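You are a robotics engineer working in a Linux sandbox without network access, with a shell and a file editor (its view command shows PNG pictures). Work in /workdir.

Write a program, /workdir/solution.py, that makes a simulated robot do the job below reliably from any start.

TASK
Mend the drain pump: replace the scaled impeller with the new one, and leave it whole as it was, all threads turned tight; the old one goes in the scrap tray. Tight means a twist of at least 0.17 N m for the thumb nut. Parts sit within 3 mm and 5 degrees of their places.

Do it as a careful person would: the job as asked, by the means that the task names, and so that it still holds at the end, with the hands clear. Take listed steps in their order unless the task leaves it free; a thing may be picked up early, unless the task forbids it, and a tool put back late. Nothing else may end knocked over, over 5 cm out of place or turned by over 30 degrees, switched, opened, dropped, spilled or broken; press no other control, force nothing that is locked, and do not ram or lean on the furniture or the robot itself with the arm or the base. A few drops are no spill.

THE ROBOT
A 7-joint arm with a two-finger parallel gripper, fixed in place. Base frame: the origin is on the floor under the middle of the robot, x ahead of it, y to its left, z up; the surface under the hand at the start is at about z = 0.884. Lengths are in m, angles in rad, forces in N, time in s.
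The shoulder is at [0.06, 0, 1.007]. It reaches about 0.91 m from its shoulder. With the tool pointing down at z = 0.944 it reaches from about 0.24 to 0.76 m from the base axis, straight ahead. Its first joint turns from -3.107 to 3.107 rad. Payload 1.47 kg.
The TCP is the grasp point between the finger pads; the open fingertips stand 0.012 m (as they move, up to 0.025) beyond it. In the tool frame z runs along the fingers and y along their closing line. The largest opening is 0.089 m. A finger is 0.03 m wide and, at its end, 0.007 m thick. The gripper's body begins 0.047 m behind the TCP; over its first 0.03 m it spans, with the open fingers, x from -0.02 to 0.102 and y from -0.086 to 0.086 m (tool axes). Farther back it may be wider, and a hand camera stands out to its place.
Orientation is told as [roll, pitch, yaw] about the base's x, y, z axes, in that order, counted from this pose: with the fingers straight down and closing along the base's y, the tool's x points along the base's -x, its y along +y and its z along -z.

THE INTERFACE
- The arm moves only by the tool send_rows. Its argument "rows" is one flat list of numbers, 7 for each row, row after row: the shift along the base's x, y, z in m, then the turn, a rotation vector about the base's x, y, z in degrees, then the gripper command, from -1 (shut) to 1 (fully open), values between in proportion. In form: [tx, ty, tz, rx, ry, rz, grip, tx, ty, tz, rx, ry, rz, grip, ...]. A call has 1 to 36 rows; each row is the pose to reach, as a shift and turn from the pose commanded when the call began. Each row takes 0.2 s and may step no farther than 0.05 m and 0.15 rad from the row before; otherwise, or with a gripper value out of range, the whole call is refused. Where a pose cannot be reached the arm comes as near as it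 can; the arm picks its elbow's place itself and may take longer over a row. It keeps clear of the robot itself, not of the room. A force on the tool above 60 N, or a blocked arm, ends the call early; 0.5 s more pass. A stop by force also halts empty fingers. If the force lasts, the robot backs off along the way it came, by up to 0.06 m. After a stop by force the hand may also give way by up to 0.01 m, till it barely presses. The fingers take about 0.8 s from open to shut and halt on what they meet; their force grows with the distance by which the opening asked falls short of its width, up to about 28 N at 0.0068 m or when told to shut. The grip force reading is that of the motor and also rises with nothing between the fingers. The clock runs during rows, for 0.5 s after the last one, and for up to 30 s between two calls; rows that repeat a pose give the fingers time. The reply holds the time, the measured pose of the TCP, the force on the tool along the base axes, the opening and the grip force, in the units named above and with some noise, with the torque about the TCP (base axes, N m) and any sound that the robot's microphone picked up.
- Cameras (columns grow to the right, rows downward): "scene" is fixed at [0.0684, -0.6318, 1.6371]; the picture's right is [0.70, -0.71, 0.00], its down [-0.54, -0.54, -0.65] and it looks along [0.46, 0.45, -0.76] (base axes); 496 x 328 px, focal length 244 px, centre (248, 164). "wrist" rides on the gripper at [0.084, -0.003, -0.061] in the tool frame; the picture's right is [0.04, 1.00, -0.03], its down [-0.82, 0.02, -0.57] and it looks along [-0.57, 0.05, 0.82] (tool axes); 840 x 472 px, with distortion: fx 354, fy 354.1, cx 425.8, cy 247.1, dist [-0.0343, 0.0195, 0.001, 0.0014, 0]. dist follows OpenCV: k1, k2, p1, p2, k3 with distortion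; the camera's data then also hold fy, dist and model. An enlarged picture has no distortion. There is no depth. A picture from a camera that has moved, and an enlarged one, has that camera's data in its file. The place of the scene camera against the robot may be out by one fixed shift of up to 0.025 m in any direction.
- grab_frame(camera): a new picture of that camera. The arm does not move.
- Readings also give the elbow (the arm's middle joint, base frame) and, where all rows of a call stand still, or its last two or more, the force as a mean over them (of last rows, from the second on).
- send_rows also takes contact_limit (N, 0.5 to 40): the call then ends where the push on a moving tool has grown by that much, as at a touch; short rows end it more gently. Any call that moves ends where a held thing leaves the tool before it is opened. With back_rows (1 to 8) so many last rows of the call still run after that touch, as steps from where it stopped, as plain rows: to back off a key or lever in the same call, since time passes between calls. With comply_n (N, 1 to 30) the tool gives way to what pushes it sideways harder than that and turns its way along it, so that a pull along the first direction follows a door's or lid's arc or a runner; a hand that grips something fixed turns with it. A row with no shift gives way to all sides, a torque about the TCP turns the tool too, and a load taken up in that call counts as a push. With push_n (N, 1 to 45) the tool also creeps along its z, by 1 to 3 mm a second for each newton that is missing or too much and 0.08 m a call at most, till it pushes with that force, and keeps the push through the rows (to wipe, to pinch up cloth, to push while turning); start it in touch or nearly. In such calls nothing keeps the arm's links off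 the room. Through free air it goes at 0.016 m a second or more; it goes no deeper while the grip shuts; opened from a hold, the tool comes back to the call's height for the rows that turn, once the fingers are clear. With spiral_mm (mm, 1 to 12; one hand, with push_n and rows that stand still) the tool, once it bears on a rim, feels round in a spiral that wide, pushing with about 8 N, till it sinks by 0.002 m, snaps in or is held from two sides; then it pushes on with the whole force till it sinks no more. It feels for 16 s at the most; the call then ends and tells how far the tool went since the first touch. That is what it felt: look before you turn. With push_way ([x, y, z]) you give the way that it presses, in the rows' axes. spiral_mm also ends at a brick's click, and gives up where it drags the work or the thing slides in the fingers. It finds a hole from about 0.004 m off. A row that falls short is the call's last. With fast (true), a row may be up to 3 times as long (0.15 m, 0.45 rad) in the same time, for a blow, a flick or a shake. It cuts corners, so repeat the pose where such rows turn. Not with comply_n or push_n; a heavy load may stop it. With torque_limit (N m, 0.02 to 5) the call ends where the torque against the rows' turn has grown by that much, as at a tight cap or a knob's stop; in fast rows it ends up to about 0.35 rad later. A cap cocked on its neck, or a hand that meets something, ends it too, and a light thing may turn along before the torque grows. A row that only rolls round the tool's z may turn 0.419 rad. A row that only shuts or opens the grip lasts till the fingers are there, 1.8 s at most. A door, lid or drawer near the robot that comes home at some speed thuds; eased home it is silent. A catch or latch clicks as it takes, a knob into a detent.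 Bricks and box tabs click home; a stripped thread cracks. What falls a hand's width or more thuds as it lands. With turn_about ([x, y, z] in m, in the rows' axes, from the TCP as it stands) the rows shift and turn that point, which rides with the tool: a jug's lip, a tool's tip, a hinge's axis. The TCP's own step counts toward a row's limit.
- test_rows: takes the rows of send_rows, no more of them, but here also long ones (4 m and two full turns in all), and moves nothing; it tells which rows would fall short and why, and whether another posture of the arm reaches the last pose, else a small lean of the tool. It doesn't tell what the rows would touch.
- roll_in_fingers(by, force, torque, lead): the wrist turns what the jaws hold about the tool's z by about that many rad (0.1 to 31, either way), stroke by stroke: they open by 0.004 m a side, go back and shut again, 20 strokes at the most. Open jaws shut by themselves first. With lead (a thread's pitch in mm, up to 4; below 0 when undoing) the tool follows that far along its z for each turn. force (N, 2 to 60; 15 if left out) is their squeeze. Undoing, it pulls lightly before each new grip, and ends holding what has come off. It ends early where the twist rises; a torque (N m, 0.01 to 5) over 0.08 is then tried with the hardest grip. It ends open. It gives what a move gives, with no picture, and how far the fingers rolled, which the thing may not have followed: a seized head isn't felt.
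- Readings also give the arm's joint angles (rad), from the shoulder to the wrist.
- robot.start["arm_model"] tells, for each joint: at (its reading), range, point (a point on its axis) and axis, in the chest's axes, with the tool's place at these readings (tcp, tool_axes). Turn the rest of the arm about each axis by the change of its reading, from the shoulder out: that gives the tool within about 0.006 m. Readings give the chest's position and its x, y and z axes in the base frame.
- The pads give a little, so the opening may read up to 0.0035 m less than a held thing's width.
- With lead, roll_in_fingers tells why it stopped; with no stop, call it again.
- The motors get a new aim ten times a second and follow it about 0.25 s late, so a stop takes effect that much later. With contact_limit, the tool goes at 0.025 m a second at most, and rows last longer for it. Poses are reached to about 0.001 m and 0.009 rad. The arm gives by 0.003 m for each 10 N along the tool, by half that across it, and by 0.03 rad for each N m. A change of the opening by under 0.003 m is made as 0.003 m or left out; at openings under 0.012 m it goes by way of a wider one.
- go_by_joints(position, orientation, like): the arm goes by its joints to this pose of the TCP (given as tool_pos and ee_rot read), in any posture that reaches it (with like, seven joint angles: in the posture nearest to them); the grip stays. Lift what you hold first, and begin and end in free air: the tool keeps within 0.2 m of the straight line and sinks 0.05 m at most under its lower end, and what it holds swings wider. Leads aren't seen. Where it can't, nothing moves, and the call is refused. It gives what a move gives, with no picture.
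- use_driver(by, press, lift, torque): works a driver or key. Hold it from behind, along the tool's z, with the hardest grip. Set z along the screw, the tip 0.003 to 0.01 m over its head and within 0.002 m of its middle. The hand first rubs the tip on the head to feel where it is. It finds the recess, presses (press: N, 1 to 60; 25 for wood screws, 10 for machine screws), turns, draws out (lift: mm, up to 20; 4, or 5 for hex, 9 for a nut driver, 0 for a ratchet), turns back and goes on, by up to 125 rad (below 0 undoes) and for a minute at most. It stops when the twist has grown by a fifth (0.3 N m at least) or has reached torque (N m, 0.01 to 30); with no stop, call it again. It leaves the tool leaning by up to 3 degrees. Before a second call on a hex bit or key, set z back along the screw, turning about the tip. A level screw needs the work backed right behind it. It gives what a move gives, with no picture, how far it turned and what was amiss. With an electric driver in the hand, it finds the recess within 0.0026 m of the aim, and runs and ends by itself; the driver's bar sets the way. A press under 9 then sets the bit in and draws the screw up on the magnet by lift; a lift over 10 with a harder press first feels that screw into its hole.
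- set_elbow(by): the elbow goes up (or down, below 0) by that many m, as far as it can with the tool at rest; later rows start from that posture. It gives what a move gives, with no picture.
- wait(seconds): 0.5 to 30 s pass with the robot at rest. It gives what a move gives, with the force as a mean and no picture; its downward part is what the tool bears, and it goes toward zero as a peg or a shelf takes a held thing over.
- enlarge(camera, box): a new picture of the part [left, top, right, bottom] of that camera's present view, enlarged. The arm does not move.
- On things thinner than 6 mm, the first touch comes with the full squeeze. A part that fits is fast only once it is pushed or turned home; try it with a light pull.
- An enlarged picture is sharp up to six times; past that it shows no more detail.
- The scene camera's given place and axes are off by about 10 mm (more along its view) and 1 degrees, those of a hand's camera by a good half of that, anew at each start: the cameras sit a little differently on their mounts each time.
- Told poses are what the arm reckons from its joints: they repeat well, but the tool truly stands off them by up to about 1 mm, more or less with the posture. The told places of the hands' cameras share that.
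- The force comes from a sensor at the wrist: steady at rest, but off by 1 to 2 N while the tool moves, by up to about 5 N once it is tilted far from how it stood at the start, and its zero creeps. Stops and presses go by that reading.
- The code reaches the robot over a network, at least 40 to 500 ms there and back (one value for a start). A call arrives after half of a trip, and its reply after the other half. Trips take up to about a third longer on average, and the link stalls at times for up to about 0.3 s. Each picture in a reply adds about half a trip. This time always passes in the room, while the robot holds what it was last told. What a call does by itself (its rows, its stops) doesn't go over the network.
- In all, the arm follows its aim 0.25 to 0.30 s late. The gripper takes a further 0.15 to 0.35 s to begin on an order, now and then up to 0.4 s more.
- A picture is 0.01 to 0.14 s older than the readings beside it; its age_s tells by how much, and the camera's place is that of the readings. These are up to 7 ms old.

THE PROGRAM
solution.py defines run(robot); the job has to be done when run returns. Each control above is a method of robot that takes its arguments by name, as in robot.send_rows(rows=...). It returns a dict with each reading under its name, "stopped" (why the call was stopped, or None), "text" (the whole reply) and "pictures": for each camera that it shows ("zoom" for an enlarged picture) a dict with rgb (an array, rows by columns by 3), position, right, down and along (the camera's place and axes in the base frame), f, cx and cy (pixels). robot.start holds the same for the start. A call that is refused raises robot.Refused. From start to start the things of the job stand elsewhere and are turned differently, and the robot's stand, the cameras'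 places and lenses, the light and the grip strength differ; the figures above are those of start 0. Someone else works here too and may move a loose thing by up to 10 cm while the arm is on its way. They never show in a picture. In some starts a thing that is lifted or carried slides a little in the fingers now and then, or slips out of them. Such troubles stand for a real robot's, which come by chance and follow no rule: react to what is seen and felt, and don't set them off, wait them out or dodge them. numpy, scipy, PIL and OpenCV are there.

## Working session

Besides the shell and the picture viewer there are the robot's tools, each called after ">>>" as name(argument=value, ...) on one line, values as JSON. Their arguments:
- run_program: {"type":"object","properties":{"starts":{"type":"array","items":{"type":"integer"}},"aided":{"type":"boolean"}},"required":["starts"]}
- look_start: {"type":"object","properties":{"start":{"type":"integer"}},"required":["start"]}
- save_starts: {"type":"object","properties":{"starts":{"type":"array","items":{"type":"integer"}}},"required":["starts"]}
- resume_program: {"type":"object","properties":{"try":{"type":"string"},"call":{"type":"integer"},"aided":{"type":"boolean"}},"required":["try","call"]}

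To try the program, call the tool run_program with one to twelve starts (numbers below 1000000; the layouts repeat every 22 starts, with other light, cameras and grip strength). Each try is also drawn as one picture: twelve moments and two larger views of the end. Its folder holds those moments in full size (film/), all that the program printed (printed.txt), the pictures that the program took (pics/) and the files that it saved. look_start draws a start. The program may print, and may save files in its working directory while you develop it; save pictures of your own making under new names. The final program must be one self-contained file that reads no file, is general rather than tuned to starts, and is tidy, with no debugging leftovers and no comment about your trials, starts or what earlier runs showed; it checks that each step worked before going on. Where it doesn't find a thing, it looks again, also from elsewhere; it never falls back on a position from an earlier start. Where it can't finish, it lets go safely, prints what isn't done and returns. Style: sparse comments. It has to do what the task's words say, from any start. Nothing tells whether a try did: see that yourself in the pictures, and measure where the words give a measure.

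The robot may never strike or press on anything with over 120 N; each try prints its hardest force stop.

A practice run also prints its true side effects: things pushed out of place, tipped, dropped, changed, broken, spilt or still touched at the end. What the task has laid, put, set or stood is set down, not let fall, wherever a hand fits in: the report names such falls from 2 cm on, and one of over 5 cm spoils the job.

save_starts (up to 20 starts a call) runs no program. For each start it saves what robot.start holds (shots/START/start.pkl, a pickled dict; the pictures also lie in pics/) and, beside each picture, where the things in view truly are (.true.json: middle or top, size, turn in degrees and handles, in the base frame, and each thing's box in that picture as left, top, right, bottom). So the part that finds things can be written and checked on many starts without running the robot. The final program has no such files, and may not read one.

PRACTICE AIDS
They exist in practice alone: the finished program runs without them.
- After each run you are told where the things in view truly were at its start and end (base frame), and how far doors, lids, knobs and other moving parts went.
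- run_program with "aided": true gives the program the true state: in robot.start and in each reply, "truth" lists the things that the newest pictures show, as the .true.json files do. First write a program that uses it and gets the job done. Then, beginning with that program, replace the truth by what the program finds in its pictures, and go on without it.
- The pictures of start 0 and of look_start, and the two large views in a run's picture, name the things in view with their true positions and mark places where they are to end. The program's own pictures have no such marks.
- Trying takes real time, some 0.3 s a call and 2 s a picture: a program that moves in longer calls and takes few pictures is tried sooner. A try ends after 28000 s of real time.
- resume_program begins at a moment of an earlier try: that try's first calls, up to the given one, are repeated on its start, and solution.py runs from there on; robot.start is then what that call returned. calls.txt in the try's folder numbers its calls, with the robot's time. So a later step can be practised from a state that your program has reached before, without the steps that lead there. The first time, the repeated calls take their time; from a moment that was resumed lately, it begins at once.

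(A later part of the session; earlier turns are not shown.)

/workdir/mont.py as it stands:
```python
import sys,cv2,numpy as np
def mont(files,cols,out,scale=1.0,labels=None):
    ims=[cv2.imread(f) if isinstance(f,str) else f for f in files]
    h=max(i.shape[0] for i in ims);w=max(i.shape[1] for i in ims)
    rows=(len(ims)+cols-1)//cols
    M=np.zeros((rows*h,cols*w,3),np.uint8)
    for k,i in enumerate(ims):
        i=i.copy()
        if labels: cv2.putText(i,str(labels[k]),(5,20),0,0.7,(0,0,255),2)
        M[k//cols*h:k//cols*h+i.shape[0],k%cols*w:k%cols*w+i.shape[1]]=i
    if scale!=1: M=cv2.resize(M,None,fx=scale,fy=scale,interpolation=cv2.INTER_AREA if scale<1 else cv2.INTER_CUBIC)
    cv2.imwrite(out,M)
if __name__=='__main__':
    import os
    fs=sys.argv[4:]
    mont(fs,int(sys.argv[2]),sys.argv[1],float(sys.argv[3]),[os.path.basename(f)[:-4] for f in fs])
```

```bash
cd /workdir && python3 -c "
from mont import *
mont([f'shots/{i}/pics/000_wrist.png' for i in range(22)],4,'view/a.png',0.55,labels=list(range(22)))
import pickle,numpy as np
np.set_printoptions(precision=3,suppress=True,linewidth=200)
for i in range(22):
    d=pickle.load(open(f'shots/{i}/start.pkl','rb'));w=d['pictures']['wrist']
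    print(i,w['position']-d['tool_pos'],w['along'],w['right'],w['rgb'].shape,w.get('dist'),d['joint angles'],d['opening'])
"
```

```text
0 [-0.085 -0.003  0.061] [ 0.568  0.052 -0.822] [-0.044  0.999  0.032] (472, 840, 3) [-0.034  0.019  0.001  0.001  0.   ] [-1.491, -0.834, 0.642, 1.815, 0.508, 1.997, 2.344] 0.0887
1 [-0.09   0.     0.057] [ 0.568 -0.005 -0.823] [ 0.007  1.    -0.002] (472, 840, 3) [-0.022 -0.002  0.    -0.001  0.   ] [-0.586, -0.347, -0.108, 1.834, -0.037, 1.653, 2.452] 0.0888
2 [-0.085 -0.005  0.06 ] [ 0.566 -0.012 -0.825] [ 0.02   1.    -0.001] (472, 840, 3) [-0.036  0.008 -0.001  0.001  0.   ] [-1.876, -0.283, 0.002, 1.735, 0.0, 1.689, 1.267] 0.0888
3 [-0.085  0.007  0.057] [ 0.54   0.013 -0.842] [0.056 0.997 0.051] (472, 840, 3) [-0.049  0.004 -0.001 -0.     0.   ] [1.429, -0.183, 0.014, 1.463, 0.003, 1.866, -1.696] 0.0887
4 [-0.092  0.006  0.06 ] [ 0.581  0.01  -0.814] [-0.072  0.997 -0.039] (472, 840, 3) [0.015 0.017 0.001 0.001 0.   ] [-1.18, -0.279, 0.005, 1.698, 0.002, 1.721, 1.967] 0.0888
5 [-0.089 -0.004  0.057] [ 0.453 -0.059 -0.89 ] [ 0.016  0.998 -0.058] (472, 840, 3) [-0.006  0.013 -0.    -0.001  0.   ] [-1.815, -0.267, -0.021, 1.419, -0.005, 1.99, 1.306] 0.0887
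6 [-0.094 -0.003  0.061] [ 0.526  0.021 -0.85 ] [-0.096  0.995 -0.035] (472, 840, 3) [-0.054  0.01  -0.002  0.     0.   ] [-0.061, 0.051, -0.365, 1.408, 0.021, 1.684, 2.717] 0.0887
7 [-0.088  0.004  0.058] [ 0.495  0.013 -0.869] [-0.061  0.998 -0.02 ] (472, 840, 3) [-0.007 -0.    -0.     0.001  0.   ] [-0.901, -0.237, -0.063, 1.611, -0.014, 1.766, 2.178] 0.0887
8 [-0.092  0.005  0.062] [ 0.443  0.02  -0.896] [-0.038  0.999  0.003] (472, 840, 3) [-0.053  0.007 -0.     0.001  0.   ] [1.321, -0.639, -0.597, 1.934, -0.347, 1.747, -2.382] 0.089
9 [-0.091  0.004  0.06 ] [ 0.572 -0.005 -0.821] [0.081 0.996 0.05 ] (472, 840, 3) [-0.042  0.014  0.    -0.001  0.   ] [-1.518, -0.829, 0.559, 1.543, 0.534, 2.271, 2.388] 0.0887
10 [-0.094 -0.005  0.063] [ 0.448 -0.003 -0.894] [-0.024  1.    -0.016] (472, 840, 3) [-0.058  0.005 -0.001  0.     0.   ] [-1.496, -0.714, 0.737, 1.714, 0.492, 1.951, 2.443] 0.0888
11 [-0.093 -0.002  0.057] [ 0.449 -0.048 -0.892] [0.108 0.994 0.001] (472, 840, 3) [0.    0.005 0.    0.001 0.   ] [-1.114, -0.052, 0.005, 1.421, 0.0, 1.773, 2.033] 0.0889
12 [-0.088  0.003  0.061] [ 0.498  0.022 -0.867] [-0.038  0.999  0.004] (472, 840, 3) [-0.03  -0.004  0.001  0.     0.   ] [1.321, -0.571, -0.778, 1.695, -0.405, 1.852, -2.632] 0.0888
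13 [-0.087  0.003  0.061] [ 0.489  0.02  -0.872] [0.037 0.998 0.044] (472, 840, 3) [-0.06   0.004  0.001  0.     0.   ] [-1.588, -0.017, -0.005, 1.527, 0.0, 1.632, 1.548] 0.0888
14 [-0.093 -0.006  0.058] [ 0.493  0.055 -0.868] [-0.082  0.997  0.017] (472, 840, 3) [-0.015  0.012  0.001 -0.001  0.   ] [-1.349, -0.188, -0.031, 1.454, -0.005, 1.876, 1.759] 0.0889
15 [-0.091  0.005  0.06 ] [ 0.457  0.068 -0.887] [0.03  0.995 0.092] (472, 840, 3) [-0.002 -0.003  0.    -0.002  0.   ] [-0.372, -0.115, -0.335, 1.478, -0.038, 1.772, 2.428] 0.0888
16 [-0.083  0.005  0.057] [ 0.579  0.043 -0.815] [0.032 0.997 0.075] (472, 840, 3) [-0.044  0.007 -0.001 -0.001  0.   ] [-1.051, -0.258, -0.003, 1.546, 0.0, 1.854, 2.087] 0.0888
17 [-0.09   0.006  0.063] [ 0.535  0.005 -0.845] [-0.028  1.    -0.012] (472, 840, 3) [-0.041  0.012  0.    -0.     0.   ] [-1.431, -0.22, 0.0, 1.555, 0.0, 1.806, 1.712] 0.0888
18 [-0.086  0.005  0.06 ] [ 0.562 -0.016 -0.827] [-0.068  0.996 -0.065] (472, 840, 3) [-0.046  0.009 -0.001 -0.001  0.   ] [-1.522, -0.702, 0.511, 1.676, 0.368, 2.072, 2.21] 0.0888
19 [-0.089  0.     0.057] [ 0.454  0.012 -0.891] [-0.079  0.997 -0.027] (472, 840, 3) [-0.053  0.005 -0.    -0.     0.   ] [-0.983, -0.061, -0.002, 1.578, 0.0, 1.627, 2.157] 0.0888
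20 [-0.087  0.001  0.062] [ 0.477  0.03  -0.878] [0.008 0.999 0.039] (472, 840, 3) [ 0.008  0.028 -0.001  0.002  0.   ] [-1.955, -0.778, 0.777, 1.621, 0.588, 2.054, 2.096] 0.0889
21 [-0.094 -0.006  0.063] [ 0.491  0.05  -0.87 ] [-0.049  0.998  0.03 ] (472, 840, 3) [-0.052  0.008 -0.002  0.002  0.   ] [-1.716, -0.709, 0.881, 1.761, 0.546, 1.836, 2.33] 0.0889
```

View /workdir/view/a.png

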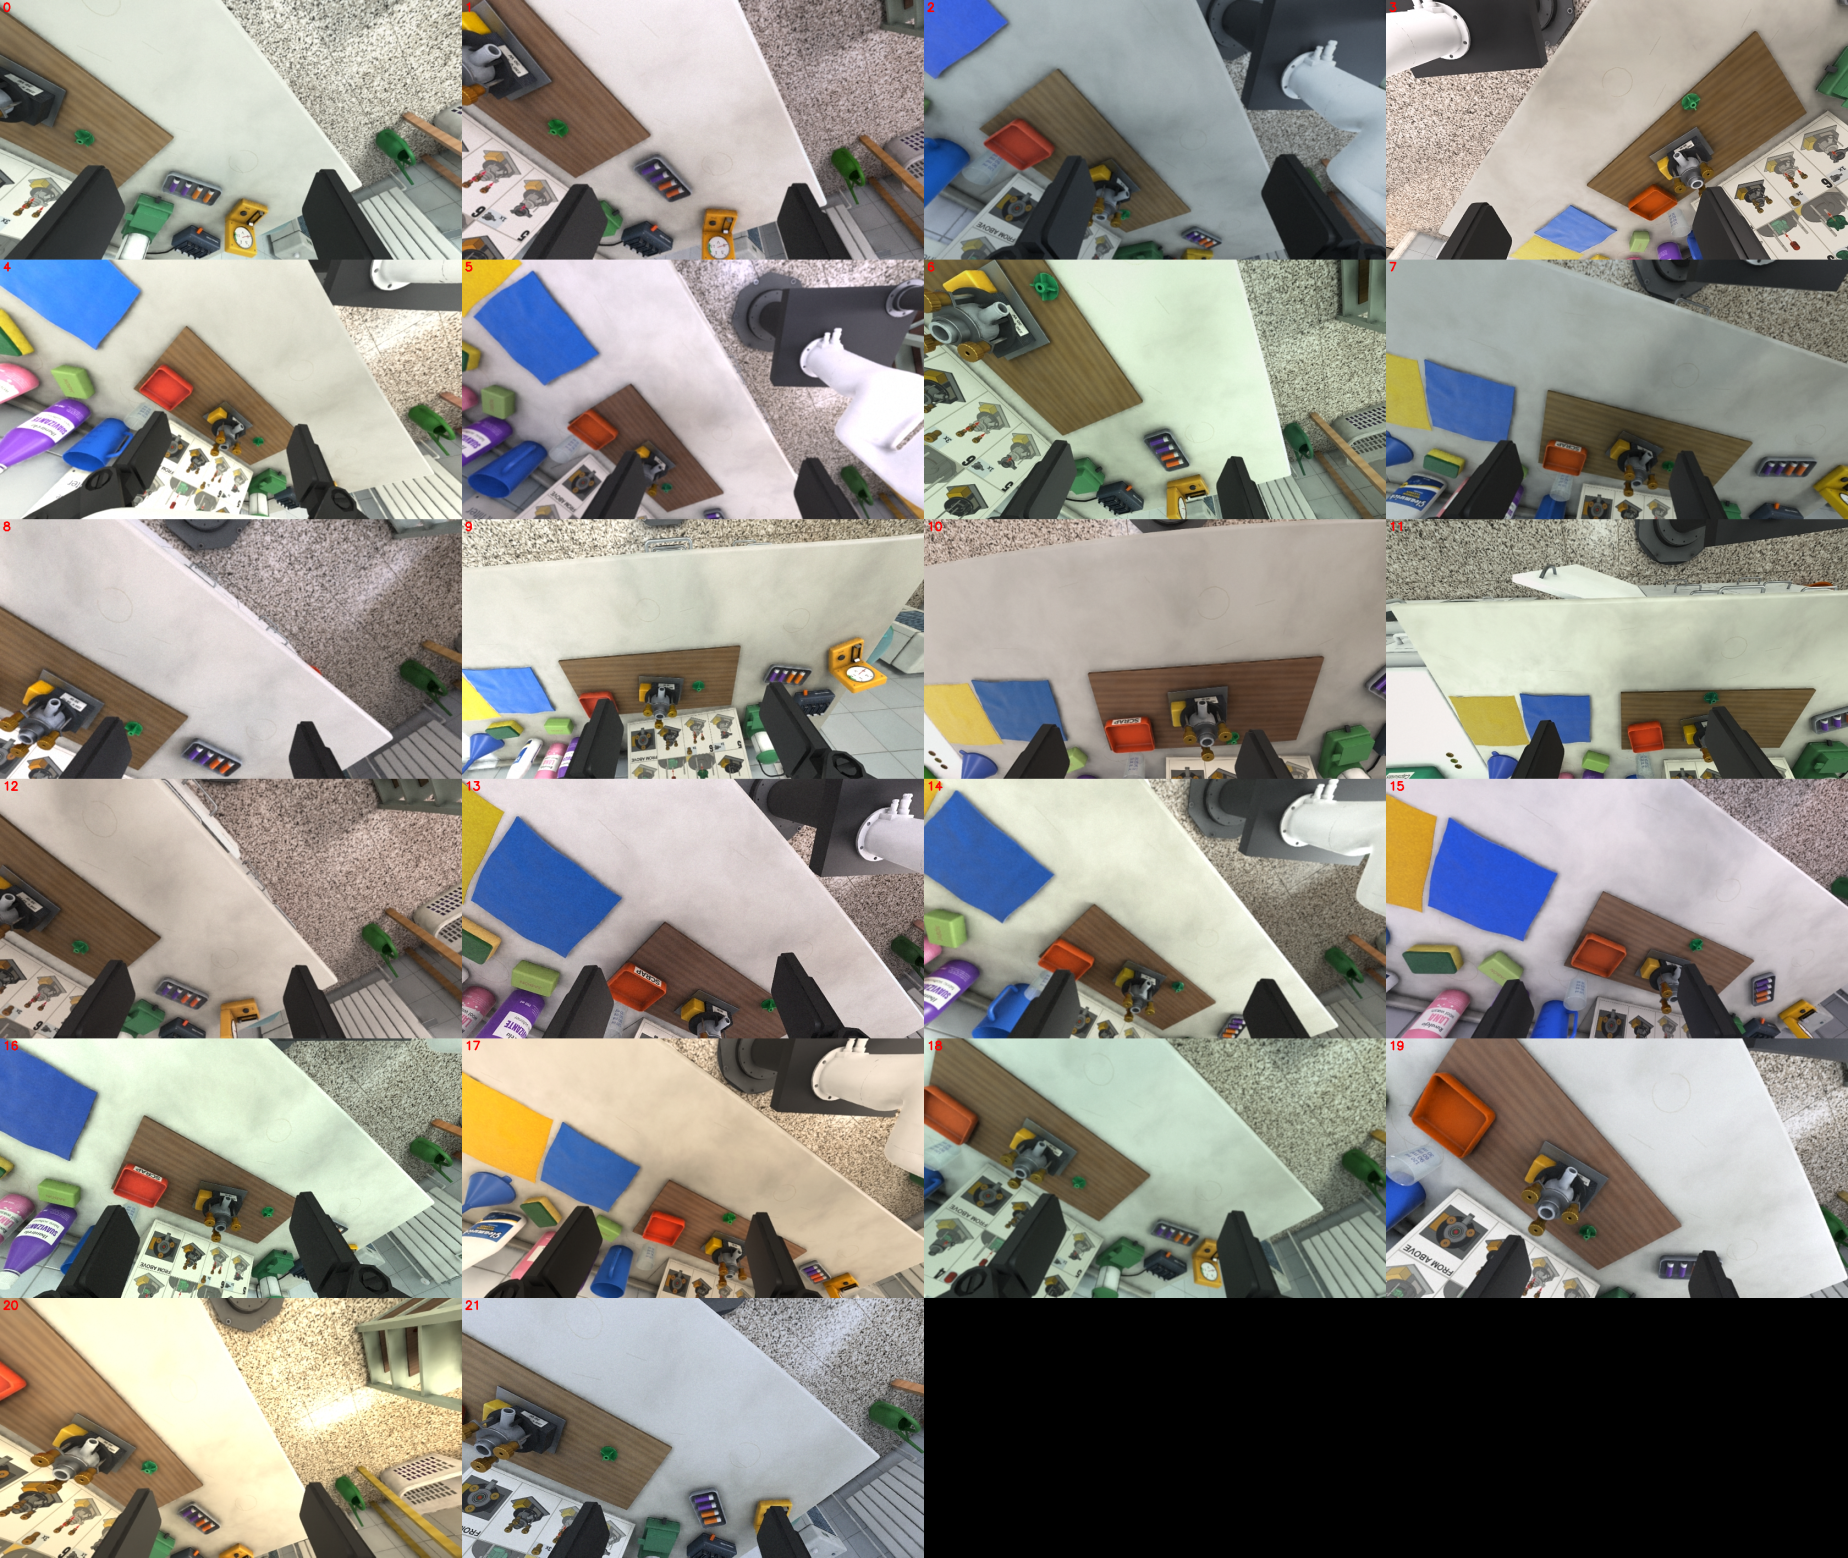

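```bash
cd /workdir && cat > base.py <<'E'
import pickle
import numpy as np
import cv2
from scipy.spatial.transform import Rotation as Rot
np.set_printoptions(precision=4, suppress=True, linewidth=200)
R0 = np.diag([-1.0, 1.0, -1.0])
def rz(a): return Rot.from_rotvec([0, 0, a]).as_matrix()
def down(yaw, pitch=0.0): return rz(yaw) @ Rot.from_rotvec([0, pitch, 0]).as_matrix() @ R0
class Arm:
    def __init__(s, robot, grip=1.0):
        s.r = robot; s.last = robot.start; s.grip = grip; s.sync(); s.n = 0
    def sync(s):
        s.p, s.R = s.pose()
    def pose(s):
        return np.array(s.last['tool_pos']), Rot.from_euler('xyz', s.last['ee_rot']).as_matrix() @ R0
    def move(s, p=None, R=None, grip=None, step=0.04, turn=0.13, hold=0, say=True, **kw):
        p = s.p if p is None else np.array(p, float); R = s.R if R is None else R
        if grip is not None: s.grip = grip
        d = p - s.p; w = Rot.from_matrix(R @ s.R.T).as_rotvec()
        n = max(1, int(np.ceil(max(np.linalg.norm(d) / step, np.linalg.norm(w) / turn))))
        if n + hold > 36:
            s.move(s.p + d / 2, Rot.from_rotvec(w / 2).as_matrix() @ s.R, None, step, turn, 0, say, **kw)
            if s.last['stopped']: return s.last
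            return s.move(p, R, None, step, turn, hold, say, **kw)
        rows = []
        for k in list(range(1, n + 1)) + [n] * hold:
            rows += [*(d * k / n), *np.degrees(w * k / n), s.grip]
        s.last = s.r.send_rows(rows=[float(x) for x in rows], **kw)
        s.p, s.R = p, R
        if s.last['stopped'] or 'push_n' in kw or 'comply_n' in kw: s.sync()
        if say: print('>>', p, kw, '\n', s.txt())
        return s.last
    def txt(s):
        return ' | '.join(l for l in s.last['text'].split('\n') if not l.startswith(('chest', 'elbow')))
    def shot(s, name, cam='wrist'):
        r = s.r.grab_frame(camera=cam); pic = r['pictures'][cam]
        pickle.dump(dict(pic=pic, pose=s.pose(), truth=r.get('truth')), open(f'{name}.pkl', 'wb'))
        cv2.imwrite(f'{name}.png', pic['rgb'][..., ::-1]); s.pic = pic; s.truth = r.get('truth')
        return pic
    def zoom(s, name, P, rad):
        c = s.pic; d = np.array(P) - c['position']; z = d @ c['along']
        u = c['cx'] + c['f'] * (d @ c['right']) / z; v = c['cy'] + c['f'] * (d @ c['down']) / z; h = c['f'] * rad / z
        r = s.r.enlarge(camera='wrist', box=[int(max(0,u - h)), int(max(0,v - h)), int(min(840,u + h)), int(min(472,v + h))]); pic = r['pictures']['zoom']
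        pickle.dump(dict(pic=pic, pose=s.pose(), truth=r.get('truth')), open(f'{name}.pkl', 'wb'))
        cv2.imwrite(f'{name}.png', pic['rgb'][..., ::-1])
        return pic
def opening(w): return float(np.clip(2 * w / 0.089 - 1, -1, 1))
E
cat base.py > solution.py; cat >> solution.py <<'E'
def run(robot):
    a = Arm(robot)
    T = {t['name']: t for t in robot.start['truth']} if isinstance(robot.start['truth'], list) else print(robot.start['truth'])
    c = np.array(T['clamp plate']['centre']); yaw = np.radians(T['clamp plate']['yaw'] + 90)
    f = rz(yaw)[:, 0]
    r = a.move(c + [0, 0, 0.2] - f * 0.08, down(yaw, -0.6)); print(r.keys(), r['pictures'].keys())
    a.shot('leaf')
    for k, b in enumerate([[100, 0, 420, 236], [420, 0, 740, 236], [100, 200, 420, 436], [420, 200, 740, 436]]):
        r = robot.enlarge(camera='wrist', box=b); print(r['text'], {k: (v if k != 'rgb' else v.shape) for k, v in r['pictures']['zoom'].items()})
    a.move(c + [0, 0, 0.08] - f * 0.03, down(yaw)); a.shot('p0'); a.zoom('z0', c - [0, 0, 0.02], 0.08)
    a.move(c + [0, 0, 0.07] - f * 0.12, down(yaw, -0.4)); a.shot('p1'); a.zoom('z1', c - [0, 0, 0.02], 0.08)
    a.move(c + [0, 0, 0.10] + f * 0.03, down(yaw, 0.55)); a.shot('p2'); a.zoom('z2', c, 0.08)
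    y2 = yaw + 1.3
    a.move(c + [0, 0, 0.10], down(yaw))
    a.move(c + [0, 0, 0.09] - rz(y2)[:, 0] * 0.12, down(y2, -0.4)); a.shot('p3'); a.zoom('z3', c - [0, 0, 0.02], 0.08)
    print(a.truth)
E
```

```text
(no output)
```

>>> run_program(starts=[0], aided=true)

```text
start 0: the program ran to its end; ended at 16 s after 19 calls; force stops 0; side effects: none; picture: runs/003_start0/film.png
truly, at the start (base frame, m): new impeller middle [0.531, -0.337, 0.902], turned 22.0 degrees; pump housing middle [0.411, -0.401, 0.967], turned -128.0 degrees; clamp plate middle [0.432, -0.417, 0.981], turned -128.0 degrees; thumb nut middle [0.455, -0.435, 0.99], turned 60.0 degrees; thumb nut middle [0.431, -0.376, 0.989], turned -128.0 degrees; thumb nut middle [0.391, -0.427, 0.989], turned -128.0 degrees; pump scrap top [0.355, -0.587, 0.897], turned 45.0 degrees
truly, at the end (base frame, m): new impeller middle [0.531, -0.337, 0.902], turned 22.0 degrees; pump housing middle [0.411, -0.401, 0.967], turned -128.0 degrees; clamp plate middle [0.432, -0.417, 0.981], turned -128.0 degrees; thumb nut middle [0.455, -0.435, 0.99], turned 60.0 degrees; thumb nut middle [0.431, -0.376, 0.989], turned -128.0 degrees; thumb nut middle [0.391, -0.427, 0.989], turned -128.0 degrees; pump scrap top [0.355, -0.587, 0.897], turned 45.0 degrees; pump motor middle [0.426, -0.413, 0.939], turned -128.0 degrees; scrap tray middle [0.355, -0.587, 0.905], turned 45.0 degrees; pump parts board middle [0.445, -0.419, 0.888], turned -135.0 degrees; dosing cup middle [0.435, -0.679, 0.917], turned -135.0 degrees; measuring jug middle [0.467, -0.788, 0.949], turned -30.0 degrees; pump leaflet middle [0.69, -0.551, 1.017], turned -134.0 degrees; bottle cap middle [0.403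, -0.889, 1.084], turned -168.0 degrees; softener bottle middle [0.403, -0.889, 0.988], turned -168.0 degrees
truly, parts that move: lantern switch turns from 0 (shut) to 60 (open) degrees: -0 at the start, -0 to -0 on the way, -0 at the end; lantern battery lid turns from 0 (shut) to 85 (open) degrees: -0 at the start, -0 to -0 on the way, -0 at the end
| wrist_force: [-0.5, -0.1, -0.4] | ft_torque: [0.03, -0.07, -0.02] | opening: 0.0887 | grip_force: 0.0 | joint angles: [-1.21, 0.325, -0.169, 1.428, 0.618, 1.674, 1.105] | joints allow a turn about the tool's z of: [1.92, -4.189]
[{'name': 'new impeller', 'centre': [0.531, -0.337, 0.902], 'size': [0.038, 0.038, 0.019], 'yaw': 22.0, 'tilt': 0, 'foot_top_z': [0.893, 0.912]}, {'name': 'pump housing', 'centre': [0.411, -0.401, 0.967], 'size': [0.053, 0.088, 0.059], 'yaw': -128.0, 'tilt': 0, 'foot_top_z': [0.938, 0.997]}, {'name': 'clamp plate', 'centre': [0.432, -0.417, 0.981], 'size': [0.087, 0.076, 0.017], 'yaw': -128.0, 'tilt': 0, 'foot_top_z': [0.972, 0.989]}, {'name': 'shaft cap', 'centre': [0.426, -0.413, 0.968], 'size': [0.013, 0.013, 0.014], 'yaw': -128.0, 'tilt': 0, 'foot_top_z': [0.961, 0.975]}, {'name': 'thumb nut', 'centre': [0.455, -0.435, 0.99], 'size': [0.025, 0.025, 0.027], 'yaw': 60.0, 'tilt': 0, 'foot_top_z': [0.977, 1.003]}, {'name': 'thumb nut', 'centre': [0.431, -0.376, 0.989], 'size': [0.025, 0.025, 0.027], 'yaw': -128.0, 'tilt': 0, 'foot_top_z': [0.976, 1.002]}, {'name': 'thumb nut', 'centre': [0.391, -0.427, 0.989], 'size': [0.025, 0.025, 0.027], 'yaw': -128.0, 'tilt': 0, 'foot_top_z': [0.976, 1.002]}, {'name': 'scaled impeller', 'centre': [0.426, -0.413, 0.951], 'size': [0.038, 0.038, 0.019], 'yaw': -128.0, 'tilt': 0, 'foot_top_z': [0.942, 0.961]}, {'name': 'pump scrap', 'top': [0.355, -0.587, 0.897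], 'size': [0.104, 0.094], 'yaw': 45.0}, {'name': 'pump motor', 'centre': [0.426, -0.413, 0.939], 'size': [0.133, 0.102, 0.094], 'yaw': -128.0, 'tilt': 0, 'foot_top_z': [0.893, 0.986]}, {'name': 'scrap tray', 'centre': [0.355, -0.587, 0.905], 'size': [0.11, 0.1, 0.025], 'yaw': 45.0, 'tilt': 0, 'foot_top_z': [0.893, 0.918]}, {'name': 'pump parts board', 'centre': [0.445, -0.419, 0.888], 'size': [0.505, 0.263, 0.009], 'yaw': -135.0, 'tilt': 0, 'foot_top_z': [0.884, 0.893]}, {'name': 'dosing cup', 'centre': [0.435, -0.679, 0.917], 'size': [0.06, 0.06, 0.065], 'yaw': -135.0, 'tilt': 0, 'foot_top_z': [0.884, 0.949]}, {'name': 'measuring jug', 'centre': [0.467, -0.788, 0.949], 'size': [0.145, 0.104, 0.13], 'yaw': -30.0, 'tilt': 0, 'foot_top_z': [0.884, 1.014]}, {'name': 'pump leaflet', 'centre': [0.69, -0.551, 1.017], 'size': [0.42, 0.193, 0.265], 'yaw': -134.0, 'tilt': 0, 'foot_top_z': [0.884, 1.149]}, {'name': 'bottle cap', 'centre': [0.403, -0.889, 1.084], 'size': [0.036, 0.036, 0.022], 'yaw': -168.0, 'tilt': 0, 'foot_top_z': [1.073, 1.095]}]
```

```bash
cd /workdir && ls runs/003_start0 runs/003_start0/*/ && cat runs/003_start0/printed.txt | cut -c1-700 | head -40; cat runs/003_start0/calls.txt | cut -c1-200
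```

```text
runs/003_start0:
calls.txt
film
film.png
leaf.pkl
leaf.png
p0.pkl
p0.png
p1.pkl
p1.png
p2.pkl
p2.png
p3.pkl
p3.png
pics
printed.txt
solution.py
z0.pkl
z0.png
z1.pkl
z1.png
z2.pkl
z2.png
z3.pkl
z3.png

runs/003_start0/film/:
00_0s.png
01_0s.png
02_6s.png
03_6s.png
04_6s.png
05_6s.png
06_12s.png
07_12s.png
08_12s.png
09_12s.png
10_16s.png
11_16s.png

runs/003_start0/pics/:
000_scene.json
000_scene.png
000_wrist.json
000_wrist.png
002_wrist.json
002_wrist.png
003_zoom.json
003_zoom.png
004_zoom.json
004_zoom.png
005_zoom.json
005_zoom.png
006_zoom.json
006_zoom.png
009_wrist.json
009_wrist.png
010_zoom.json
010_zoom.png
012_wrist.json
012_wrist.png
013_zoom.json
013_zoom.png
015_wrist.json
015_wrist.png
016_zoom.json
016_zoom.png
020_wrist.json
020_wrist.png
021_zoom.json
021_zoom.png
>> [ 0.369  -0.3677  1.181 ] {} 
 t: 2.6 | tool_pos: [0.3683, -0.3678, 1.181] | ee_rot: [0.0, -0.597, -0.665] | wrist_force: [0.6, 0.5, 0.6] | ft_torque: [-0.02, 0.12, -0.05] | opening: 0.0887 | grip_force: 0.1 | joint angles: [-1.885, -0.565, 0.681, 2.018, 0.716, 1.105, 2.438] | joints allow a turn about the tool's z of: [0.698, -5.934]
dict_keys(['stopped', 'text', 't', 'tool_pos', 'ee_rot', 'wrist_force', 'ft_torque', 'opening', 'grip_force', 'joint angles', 'elbow', "joints allow a turn about the tool's z of", 'chest position', 'chest axes', 'truth', 'pictures']) dict_keys([])
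1.97 times; it has an f, cx and cy of its own {'position': array([ 0.2848, -0.3056,  1.1836]), 'right': array([0.57  , 0.8217, 0.0021]), 'down': array([ 0.2935, -0.206 ,  0.9335]), 'along': array([ 0.7674, -0.5314, -0.3585]), 'f': 698.3, 'cx': 753.3, 'cy': 496.3, 'age_s': 0.024, 'rgb': (475, 840, 3)}
1.98 times; it has an f, cx and cy of its own {'position': array([ 0.2848, -0.3055,  1.1836]), 'right': array([0.57  , 0.8217, 0.002 ]), 'down': array([ 0.2936, -0.2059,  0.9335]), 'along': array([ 0.7674, -0.5314, -0.3585]), 'f': 700.3, 'cx': 111.6, 'cy': 496.3, 'age_s': 0.033, 'rgb': (475, 840, 3)}
1.98 times; it has an f, cx and cy of its own {'position': array([ 0.2848, -0.3055,  1.1836]), 'right': array([0.57  , 0.8217, 0.0019]), 'down': array([ 0.2937, -0.2058,  0.9335]), 'along': array([ 0.7674, -0.5314, -0.3585]), 'f': 701.3, 'cx': 754.6, 'cy': 95.4, 'age_s': 0.018, 'rgb': (475, 840, 3)}
1.99 times; it has an f, cx and cy of its own {'position': array([ 0.2848, -0.3054,  1.1836]), 'right': array([0.5699, 0.8218, 0.0018]), 'down': array([ 0.2937, -0.2057,  0.9335]), 'along': array([ 0.7674, -0.5314, -0.3585]), 'f': 704.3, 'cx': 109.6, 'cy': 95.4, 'age_s': 0.028, 'rgb': (475, 840, 3)}
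>> [ 0.4084 -0.3985  1.061 ] {} 
 t: 5.6 | tool_pos: [0.4078, -0.3986, 1.0609] | ee_rot: [0.002, 0.002, -0.665] | wrist_force: [0.2, -0.1, -0.5] | ft_torque: [0.01, 0.02, 0.01] | opening: 0.0887 | grip_force: 0.0 | joint angles: [-1.471, 0.223, 0.71, 1.553, -0.145, 1.422, 3.054] | joints allow a turn about the tool's z of: [0.0, -6.283]
>> [ 0.3374 -0.3431  1.051 ] {} 
 t: 7.5 | tool_pos: [0.3368, -0.3432, 1.051] | ee_rot: [-0.002, -0.403, -0.667] | wrist_force: [0.4, 0.3, 0.1] | ft_torque: [-0.05, 0.07, -0.04] | opening: 0.0887 | grip_force: 0.1 | joint angles: [-1.504, -0.48, 0.489, 2.327, 0.456, 0.901, 2.562] | joints allow a turn about the tool's z of: [0.873, -6.283]
>> [ 0.4556 -0.4355  1.081 ] {} 
 t: 10.2 | tool_pos: [0.4277, -0.4136, 1.0738] | ee_rot: [-0.002, 0.323, -0.667] | wrist_force: [-0.3, 0.1, -0.5] | ft_torque: [-0.01, 0.0, -0.02] | opening: 0.0887 | grip_force: 0.1 | joint angles: [-0.923, 0.784, 0.312, 0.574, -0.258, 2.126, 3.044] | out of reach, approached as far as the arm can: row 7 (row 7: joint 7 at its end (1 is at the shoulder); short by 0.017 m and 0.105 rad) | joints allow a turn about the tool's z of: [0.0, -6.109]
>> [ 0.432 -0.417  1.081] {} 
 t: 12.3 | tool_pos: [0.4049, -0.3952, 1.0742] | ee_rot: [-0.002, -0.22, -0.663] | wrist_force: [0.8, 0.1, 0.2] | ft_torque: [-0.02, 0.11, -0.03] | opening: 0.0887 | grip_force: 0.0 | joint angles: [-0.929, -0.021, 0.058, 1.82, 0.049, 1.127, 2.918] | joints allow a turn about the tool's z of: [0.0, -5.934]
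>> [ 0.3355 -0.4884  1.071 ] {} 
 t: 15.2 | tool_pos: [0.3071, -0.4662, 1.0648] | ee_rot: [-0.005, -0.626, 0.637] | wrist_force: [-0.5, -0.1, -0.4] | ft_torque: [0.03, -0.07, -0.02] | opening: 0.0887 | grip_force: 0.0 | joint angles: [-1.21, 0.325, -0.169, 1.428, 0.618, 1.674, 1.105] | joints allow a turn about the tool's z of: [1.92, -4.189]
[{'name': 'new impeller', 'centre': [0.531, -0.337, 0.902], 'size': [0.038, 0.038, 0.019], 'yaw': 22.0, 'tilt': 0, 'foot_top_z': [0.893, 0.912]}, {'name': 'pump housing', 'centre': [0.411, -0.401, 0.967], 'size': [0.053, 0.088, 0.059], 'yaw': -128.0, 'tilt': 0, 'foot_top_z': [0.938, 0.997]}, {'name': 'clamp plate', 'centre': [0.432, -0.417, 0.981], 'size': [0.087, 0.076, 0.017], 'yaw': -128.0, 'tilt': 0, 'foot_top_z': [0.972, 0.989]}, {'name': 'shaft cap', 'centre': [0.426, -0.413, 0.968], 'size': [0.013, 0.013, 0.014], 'yaw': -128.0, 'tilt': 0, 'foot_top_z': [0.961, 0.975]}, {'name': 'thumb nut', 'centre': [0.455, -0.435, 0.99], 'size': [0.025, 0.025, 0.027], 'yaw': 60.0, 'tilt': 0, 'foot_t
1 2.6 s send_rows
2 2.7 s grab_frame
3 2.9 s enlarge
4 3.1 s enlarge
5 3.4 s enlarge
6 3.6 s enlarge
7 5.6 s send_rows
8 5.7 s grab_frame
9 6.0 s enlarge
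10 7.5 s send_rows
11 7.6 s grab_frame
12 7.9 s enlarge
13 10.2 s send_rows
14 10.3 s grab_frame
15 10.6 s enlarge
16 12.3 s send_rows
17 15.2 s send_rows
18 15.3 s grab_frame
19 15.6 s enlarge
```

```bash
cd /workdir && python3 -c "
from mont import *
R='runs/003_start0/'
rot=lambda f:cv2.rotate(cv2.imread(f),cv2.ROTATE_180)
mont([rot(R+f'pics/00{k}_zoom.png') for k in (6,5,4,3)],2,'view/a.png')
mont([rot(R+f'z{k}.png') for k in range(4)],2,'view/b.png')
"
```

```text
(no output)
```

View /workdir/view/a.png

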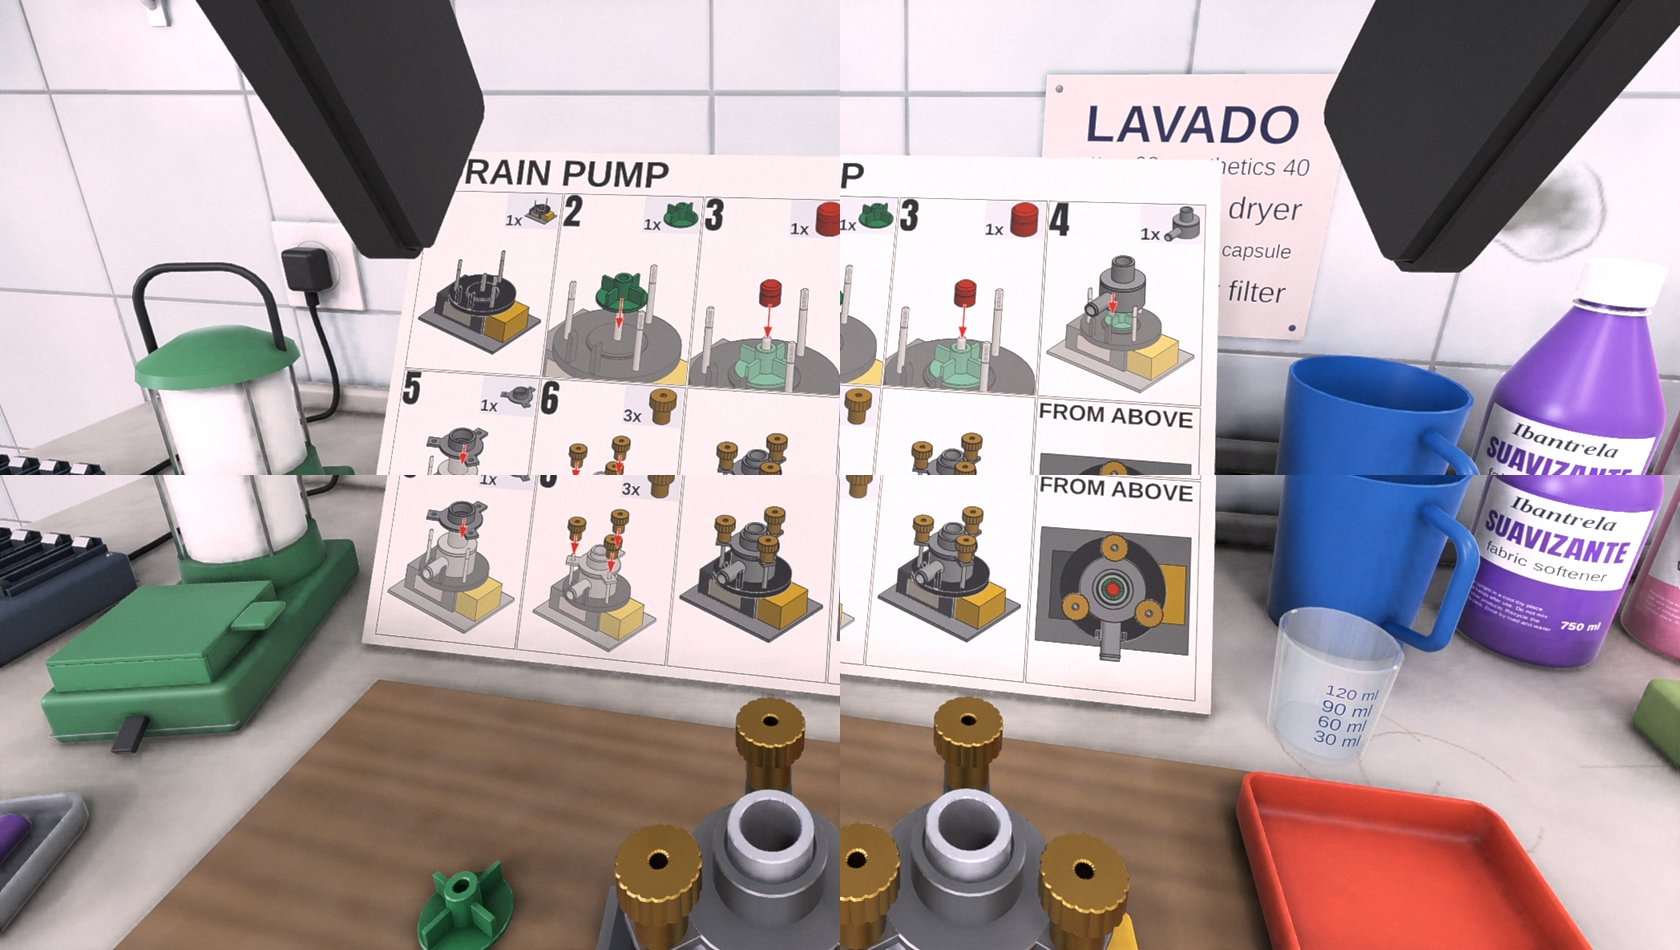

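View /workdir/view/b.png

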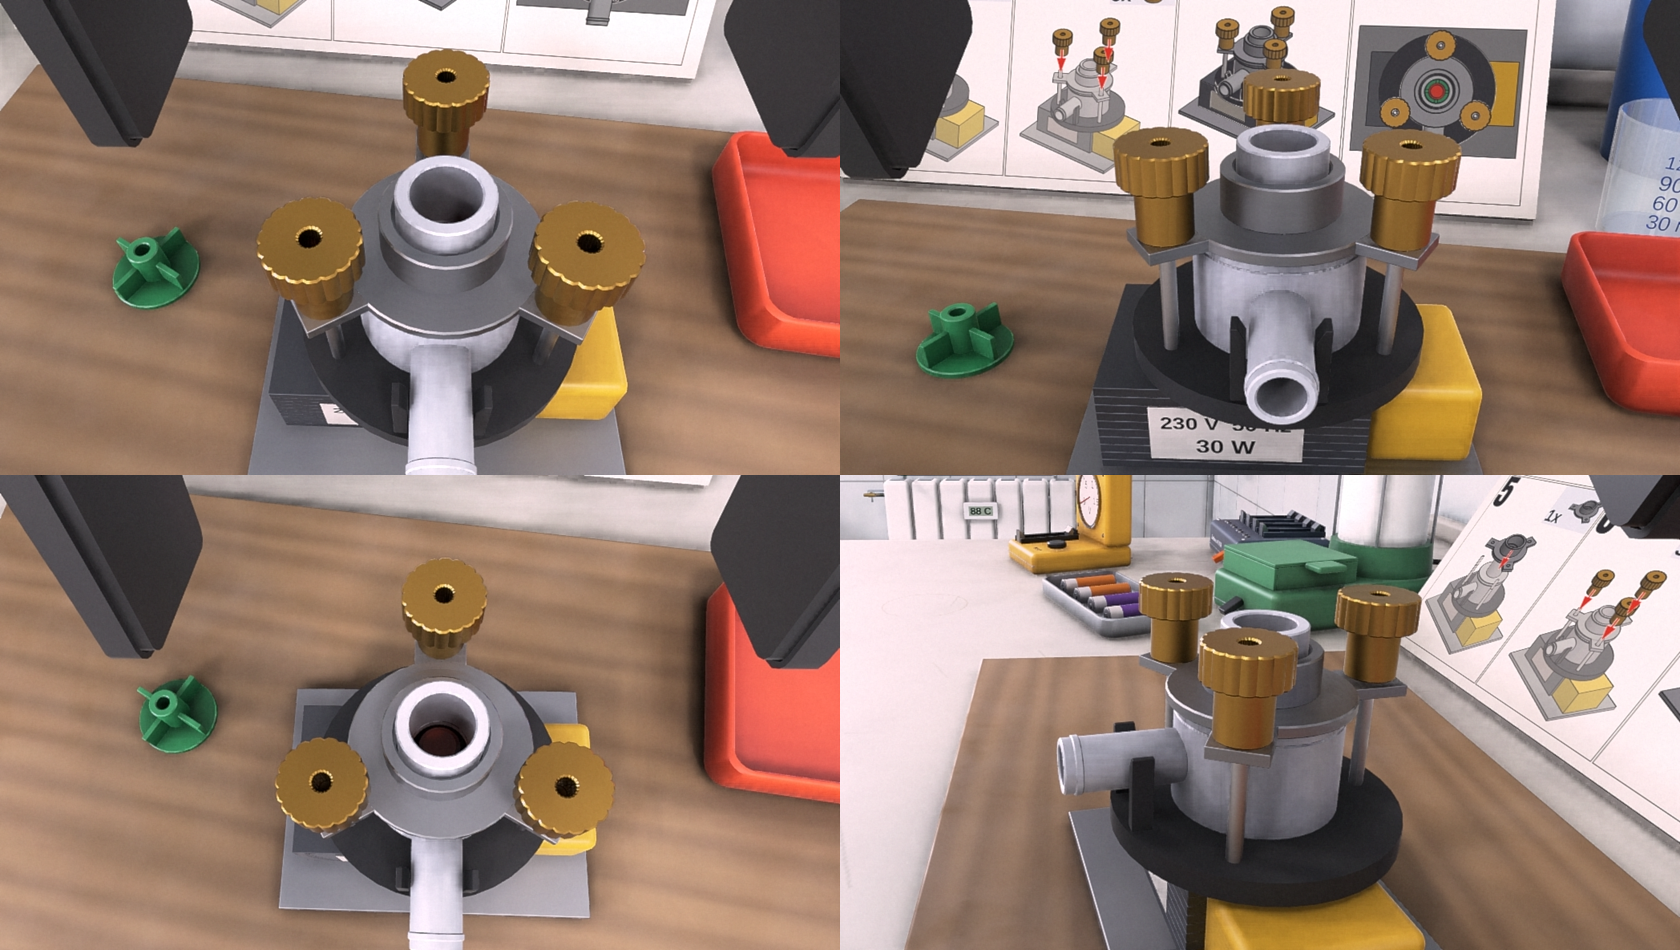

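```bash
cd /workdir && cat base.py > solution.py; cat >> solution.py <<'E'
def run(robot):
    a = Arm(robot)
    T = {t['name']: t for t in robot.start['truth']}
    nuts = [t for t in robot.start['truth'] if t['name']=='thumb nut']
    c = np.mean([t['centre'] for t in nuts],0); yaw = np.radians(T['clamp plate']['yaw'] + 90)
    f = rz(yaw)[:, 0]; l = rz(yaw)[:, 1]
    W = yaw + np.pi/3; wf = rz(W)[:,0]
    imp = np.array(T['new impeller']['centre'])
    a.move(imp + [0,0,0.2], down(W))
    a.move(imp + [0,0,0.03], down(W)); a.shot('i0'); a.zoom('zi0', imp, 0.025)
    a.move(imp + [0,0,0.06]+wf*0.04, down(W,0.4)); a.shot('i1'); a.zoom('zi1', imp, 0.025)
    q = imp - f*0.08; q[2] = 0.893+0.035
    a.move(q+[0,0,0.03], down(W))
    for w in (0.089,0.06,0.045,0.035,0.025,0.013,0.0):
        a.move(q, grip=opening(w), hold=4)
        a.shot('f%02d'%(w*1000))
        a.move(q-[0,0,0.03], step=0.001, contact_limit=3)
        a.last = robot.wait(seconds=0.5); print('TOUCH', w, a.txt())
        a.move(q)
    n = np.array(nuts[1]['centre']); top = nuts[1]['foot_top_z'][1]
    a.move([q[0],q[1],top+0.06], grip=opening(0.036))
    a.move([n[0],n[1],top+0.05], hold=1)
    a.move([n[0],n[1],top+0.013], step=0.005, contact_limit=6)
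    a.shot('n0')
    a.move(grip=opening(0.022), hold=3)
    a.shot('n1')
    for k in range(4):
        a.last = robot.roll_in_fingers(by=-6.28, force=25, lead=-1.5); print(a.txt(), a.last.keys())
        a.shot('r%d'%k); print([t for t in a.truth if t['name'] in('thumb nut','pump motor')])
E
```

```text
(no output)
```

>>> run_program(starts=[0], aided=true)

```text
start 0: the program ran to its end; ended at 210 s after 57 calls; force stops 0; side effects: the hand isn't clear of pump nut1; pump nut1 was turned back after it was tightened; picture: runs/004_start0/film.png
truly, at the start (base frame, m): new impeller middle [0.531, -0.337, 0.902], turned 22.0 degrees; pump housing middle [0.411, -0.401, 0.967], turned -128.0 degrees; clamp plate middle [0.432, -0.417, 0.981], turned -128.0 degrees; thumb nut middle [0.455, -0.435, 0.99], turned 60.0 degrees; thumb nut middle [0.431, -0.376, 0.989], turned -128.0 degrees; thumb nut middle [0.391, -0.427, 0.989], turned -128.0 degrees; pump scrap top [0.355, -0.587, 0.897], turned 45.0 degrees
truly, at the end (base frame, m): new impeller middle [0.532, -0.337, 0.902], turned 22.0 degrees; pump housing middle [0.412, -0.4, 0.967], turned -128.0 degrees; clamp plate middle [0.432, -0.416, 0.981], turned -128.0 degrees; thumb nut middle [0.455, -0.434, 0.99], turned 60.0 degrees; thumb nut middle [0.431, -0.375, 0.992], turned -142.0 degrees; thumb nut middle [0.392, -0.425, 0.989], turned -128.0 degrees; pump scrap top [0.355, -0.587, 0.897], turned 45.0 degrees; pump motor middle [0.426, -0.412, 0.939], turned -128.0 degrees; pump parts board middle [0.445, -0.419, 0.888], turned -135.0 degrees; scrap tray middle [0.355, -0.587, 0.905], turned 45.0 degrees; pump leaflet middle [0.69, -0.551, 1.017], turned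 -134.0 degrees; dosing cup middle [0.435, -0.679, 0.917], turned -135.0 degrees; lantern battery lid middle [0.774, -0.241, 0.934], turned to -0.0 degrees (shut 0.0, open 85.0); camping lantern middle [0.822, -0.263, 0.986], turned -119.0 degrees; measuring jug middle [0.467, -0.788, 0.949], turned -30.0 degrees
truly, parts that move: lantern battery lid turns from 0 (shut) to 85 (open) degrees: -0 at the start, -0 to -0 on the way, -0 at the end; lantern switch turns from 0 (shut) to 60 (open) degrees: -0 at the start, -0 to -0 on the way, -0 at the end
0.989], 'size': [0.025, 0.025, 0.027], 'yaw': -128.0, 'tilt': 0, 'foot_top_z': [0.976, 1.002]}, {'name': 'pump motor', 'centre': [0.426, -0.413, 0.939], 'size': [0.133, 0.102, 0.094], 'yaw': -128.0, 'tilt': 0, 'foot_top_z': [0.893, 0.986]}]
t: 174.7 | tool_pos: [0.4321, -0.3759, 1.0244] | ee_rot: [-0.009, -0.014, -2.864] | wrist_force: [0.3, -0.1, -0.3] | mean force: [0.32, -0.04, -0.42] | ft_torque: [0.01, 0.04, 0.0] | opening: 0.0352 | grip_force: 0.2 | joint angles: [-1.25, 0.209, 0.52, 1.646, -0.113, 1.33, -0.988] | fingers rolled: -6.283 | strokes: 4 dict_keys(['stopped', 'text', 't', 'tool_pos', 'ee_rot', 'wrist_force', 'mean force', 'ft_torque', 'opening', 'grip_force', 'joint angles', 'elbow', 'chest position', 'chest axes', 'fingers rolled', 'strokes', 'truth', 'pictures'])
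[{'name': 'thumb nut', 'centre': [0.455, -0.435, 0.99], 'size': [0.025, 0.025, 0.027], 'yaw': 60.0, 'tilt': 0, 'foot_top_z': [0.977, 1.003]}, {'name': 'thumb nut', 'centre': [0.431, -0.376, 0.991], 'size': [0.025, 0.025, 0.027], 'yaw': -142.0, 'tilt': 0, 'foot_top_z': [0.978, 1.005]}, {'name': 'thumb nut', 'centre': [0.392, -0.426, 0.989], 'size': [0.025, 0.025, 0.027], 'yaw': -128.0, 'tilt': 0, 'foot_top_z': [0.976, 1.002]}, {'name': 'pump motor', 'centre': [0.426, -0.412, 0.939], 'size': [0.133, 0.102, 0.094], 'yaw': -128.0, 'tilt': 0, 'foot_top_z': [0.893, 0.986]}]
t: 209.6 | tool_pos: [0.4316, -0.3755, 1.0252] | ee_rot: [-0.007, -0.018, -2.864] | wrist_force: [0.2, -0.1, -0.3] | mean force: [0.21, -0.04, -0.21] | ft_torque: [0.0, 0.04, 0.01] | opening: 0.0352 | grip_force: 0.0 | joint angles: [-0.939, 0.185, 0.171, 1.646, -0.044, 1.328, -1.038] | fingers rolled: -6.283 | strokes: 4 dict_keys(['stopped', 'text', 't', 'tool_pos', 'ee_rot', 'wrist_force', 'mean force', 'ft_torque', 'opening', 'grip_force', 'joint angles', 'elbow', 'chest position', 'chest axes', 'fingers rolled', 'strokes', 'truth', 'pictures'])
[{'name': 'thumb nut', 'centre': [0.455, -0.434, 0.99], 'size': [0.025, 0.025, 0.027], 'yaw': 60.0, 'tilt': 0, 'foot_top_z': [0.977, 1.003]}, {'name': 'thumb nut', 'centre': [0.431, -0.375, 0.992], 'size': [0.025, 0.025, 0.027], 'yaw': -142.0, 'tilt': 0, 'foot_top_z': [0.979, 1.005]}, {'name': 'thumb nut', 'centre': [0.392, -0.425, 0.989], 'size': [0.025, 0.025, 0.027], 'yaw': -128.0, 'tilt': 0, 'foot_top_z': [0.976, 1.002]}, {'name': 'pump motor', 'centre': [0.426, -0.412, 0.939], 'size': [0.133, 0.102, 0.094], 'yaw': -128.0, 'tilt': 0, 'foot_top_z': [0.893, 0.986]}]
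```

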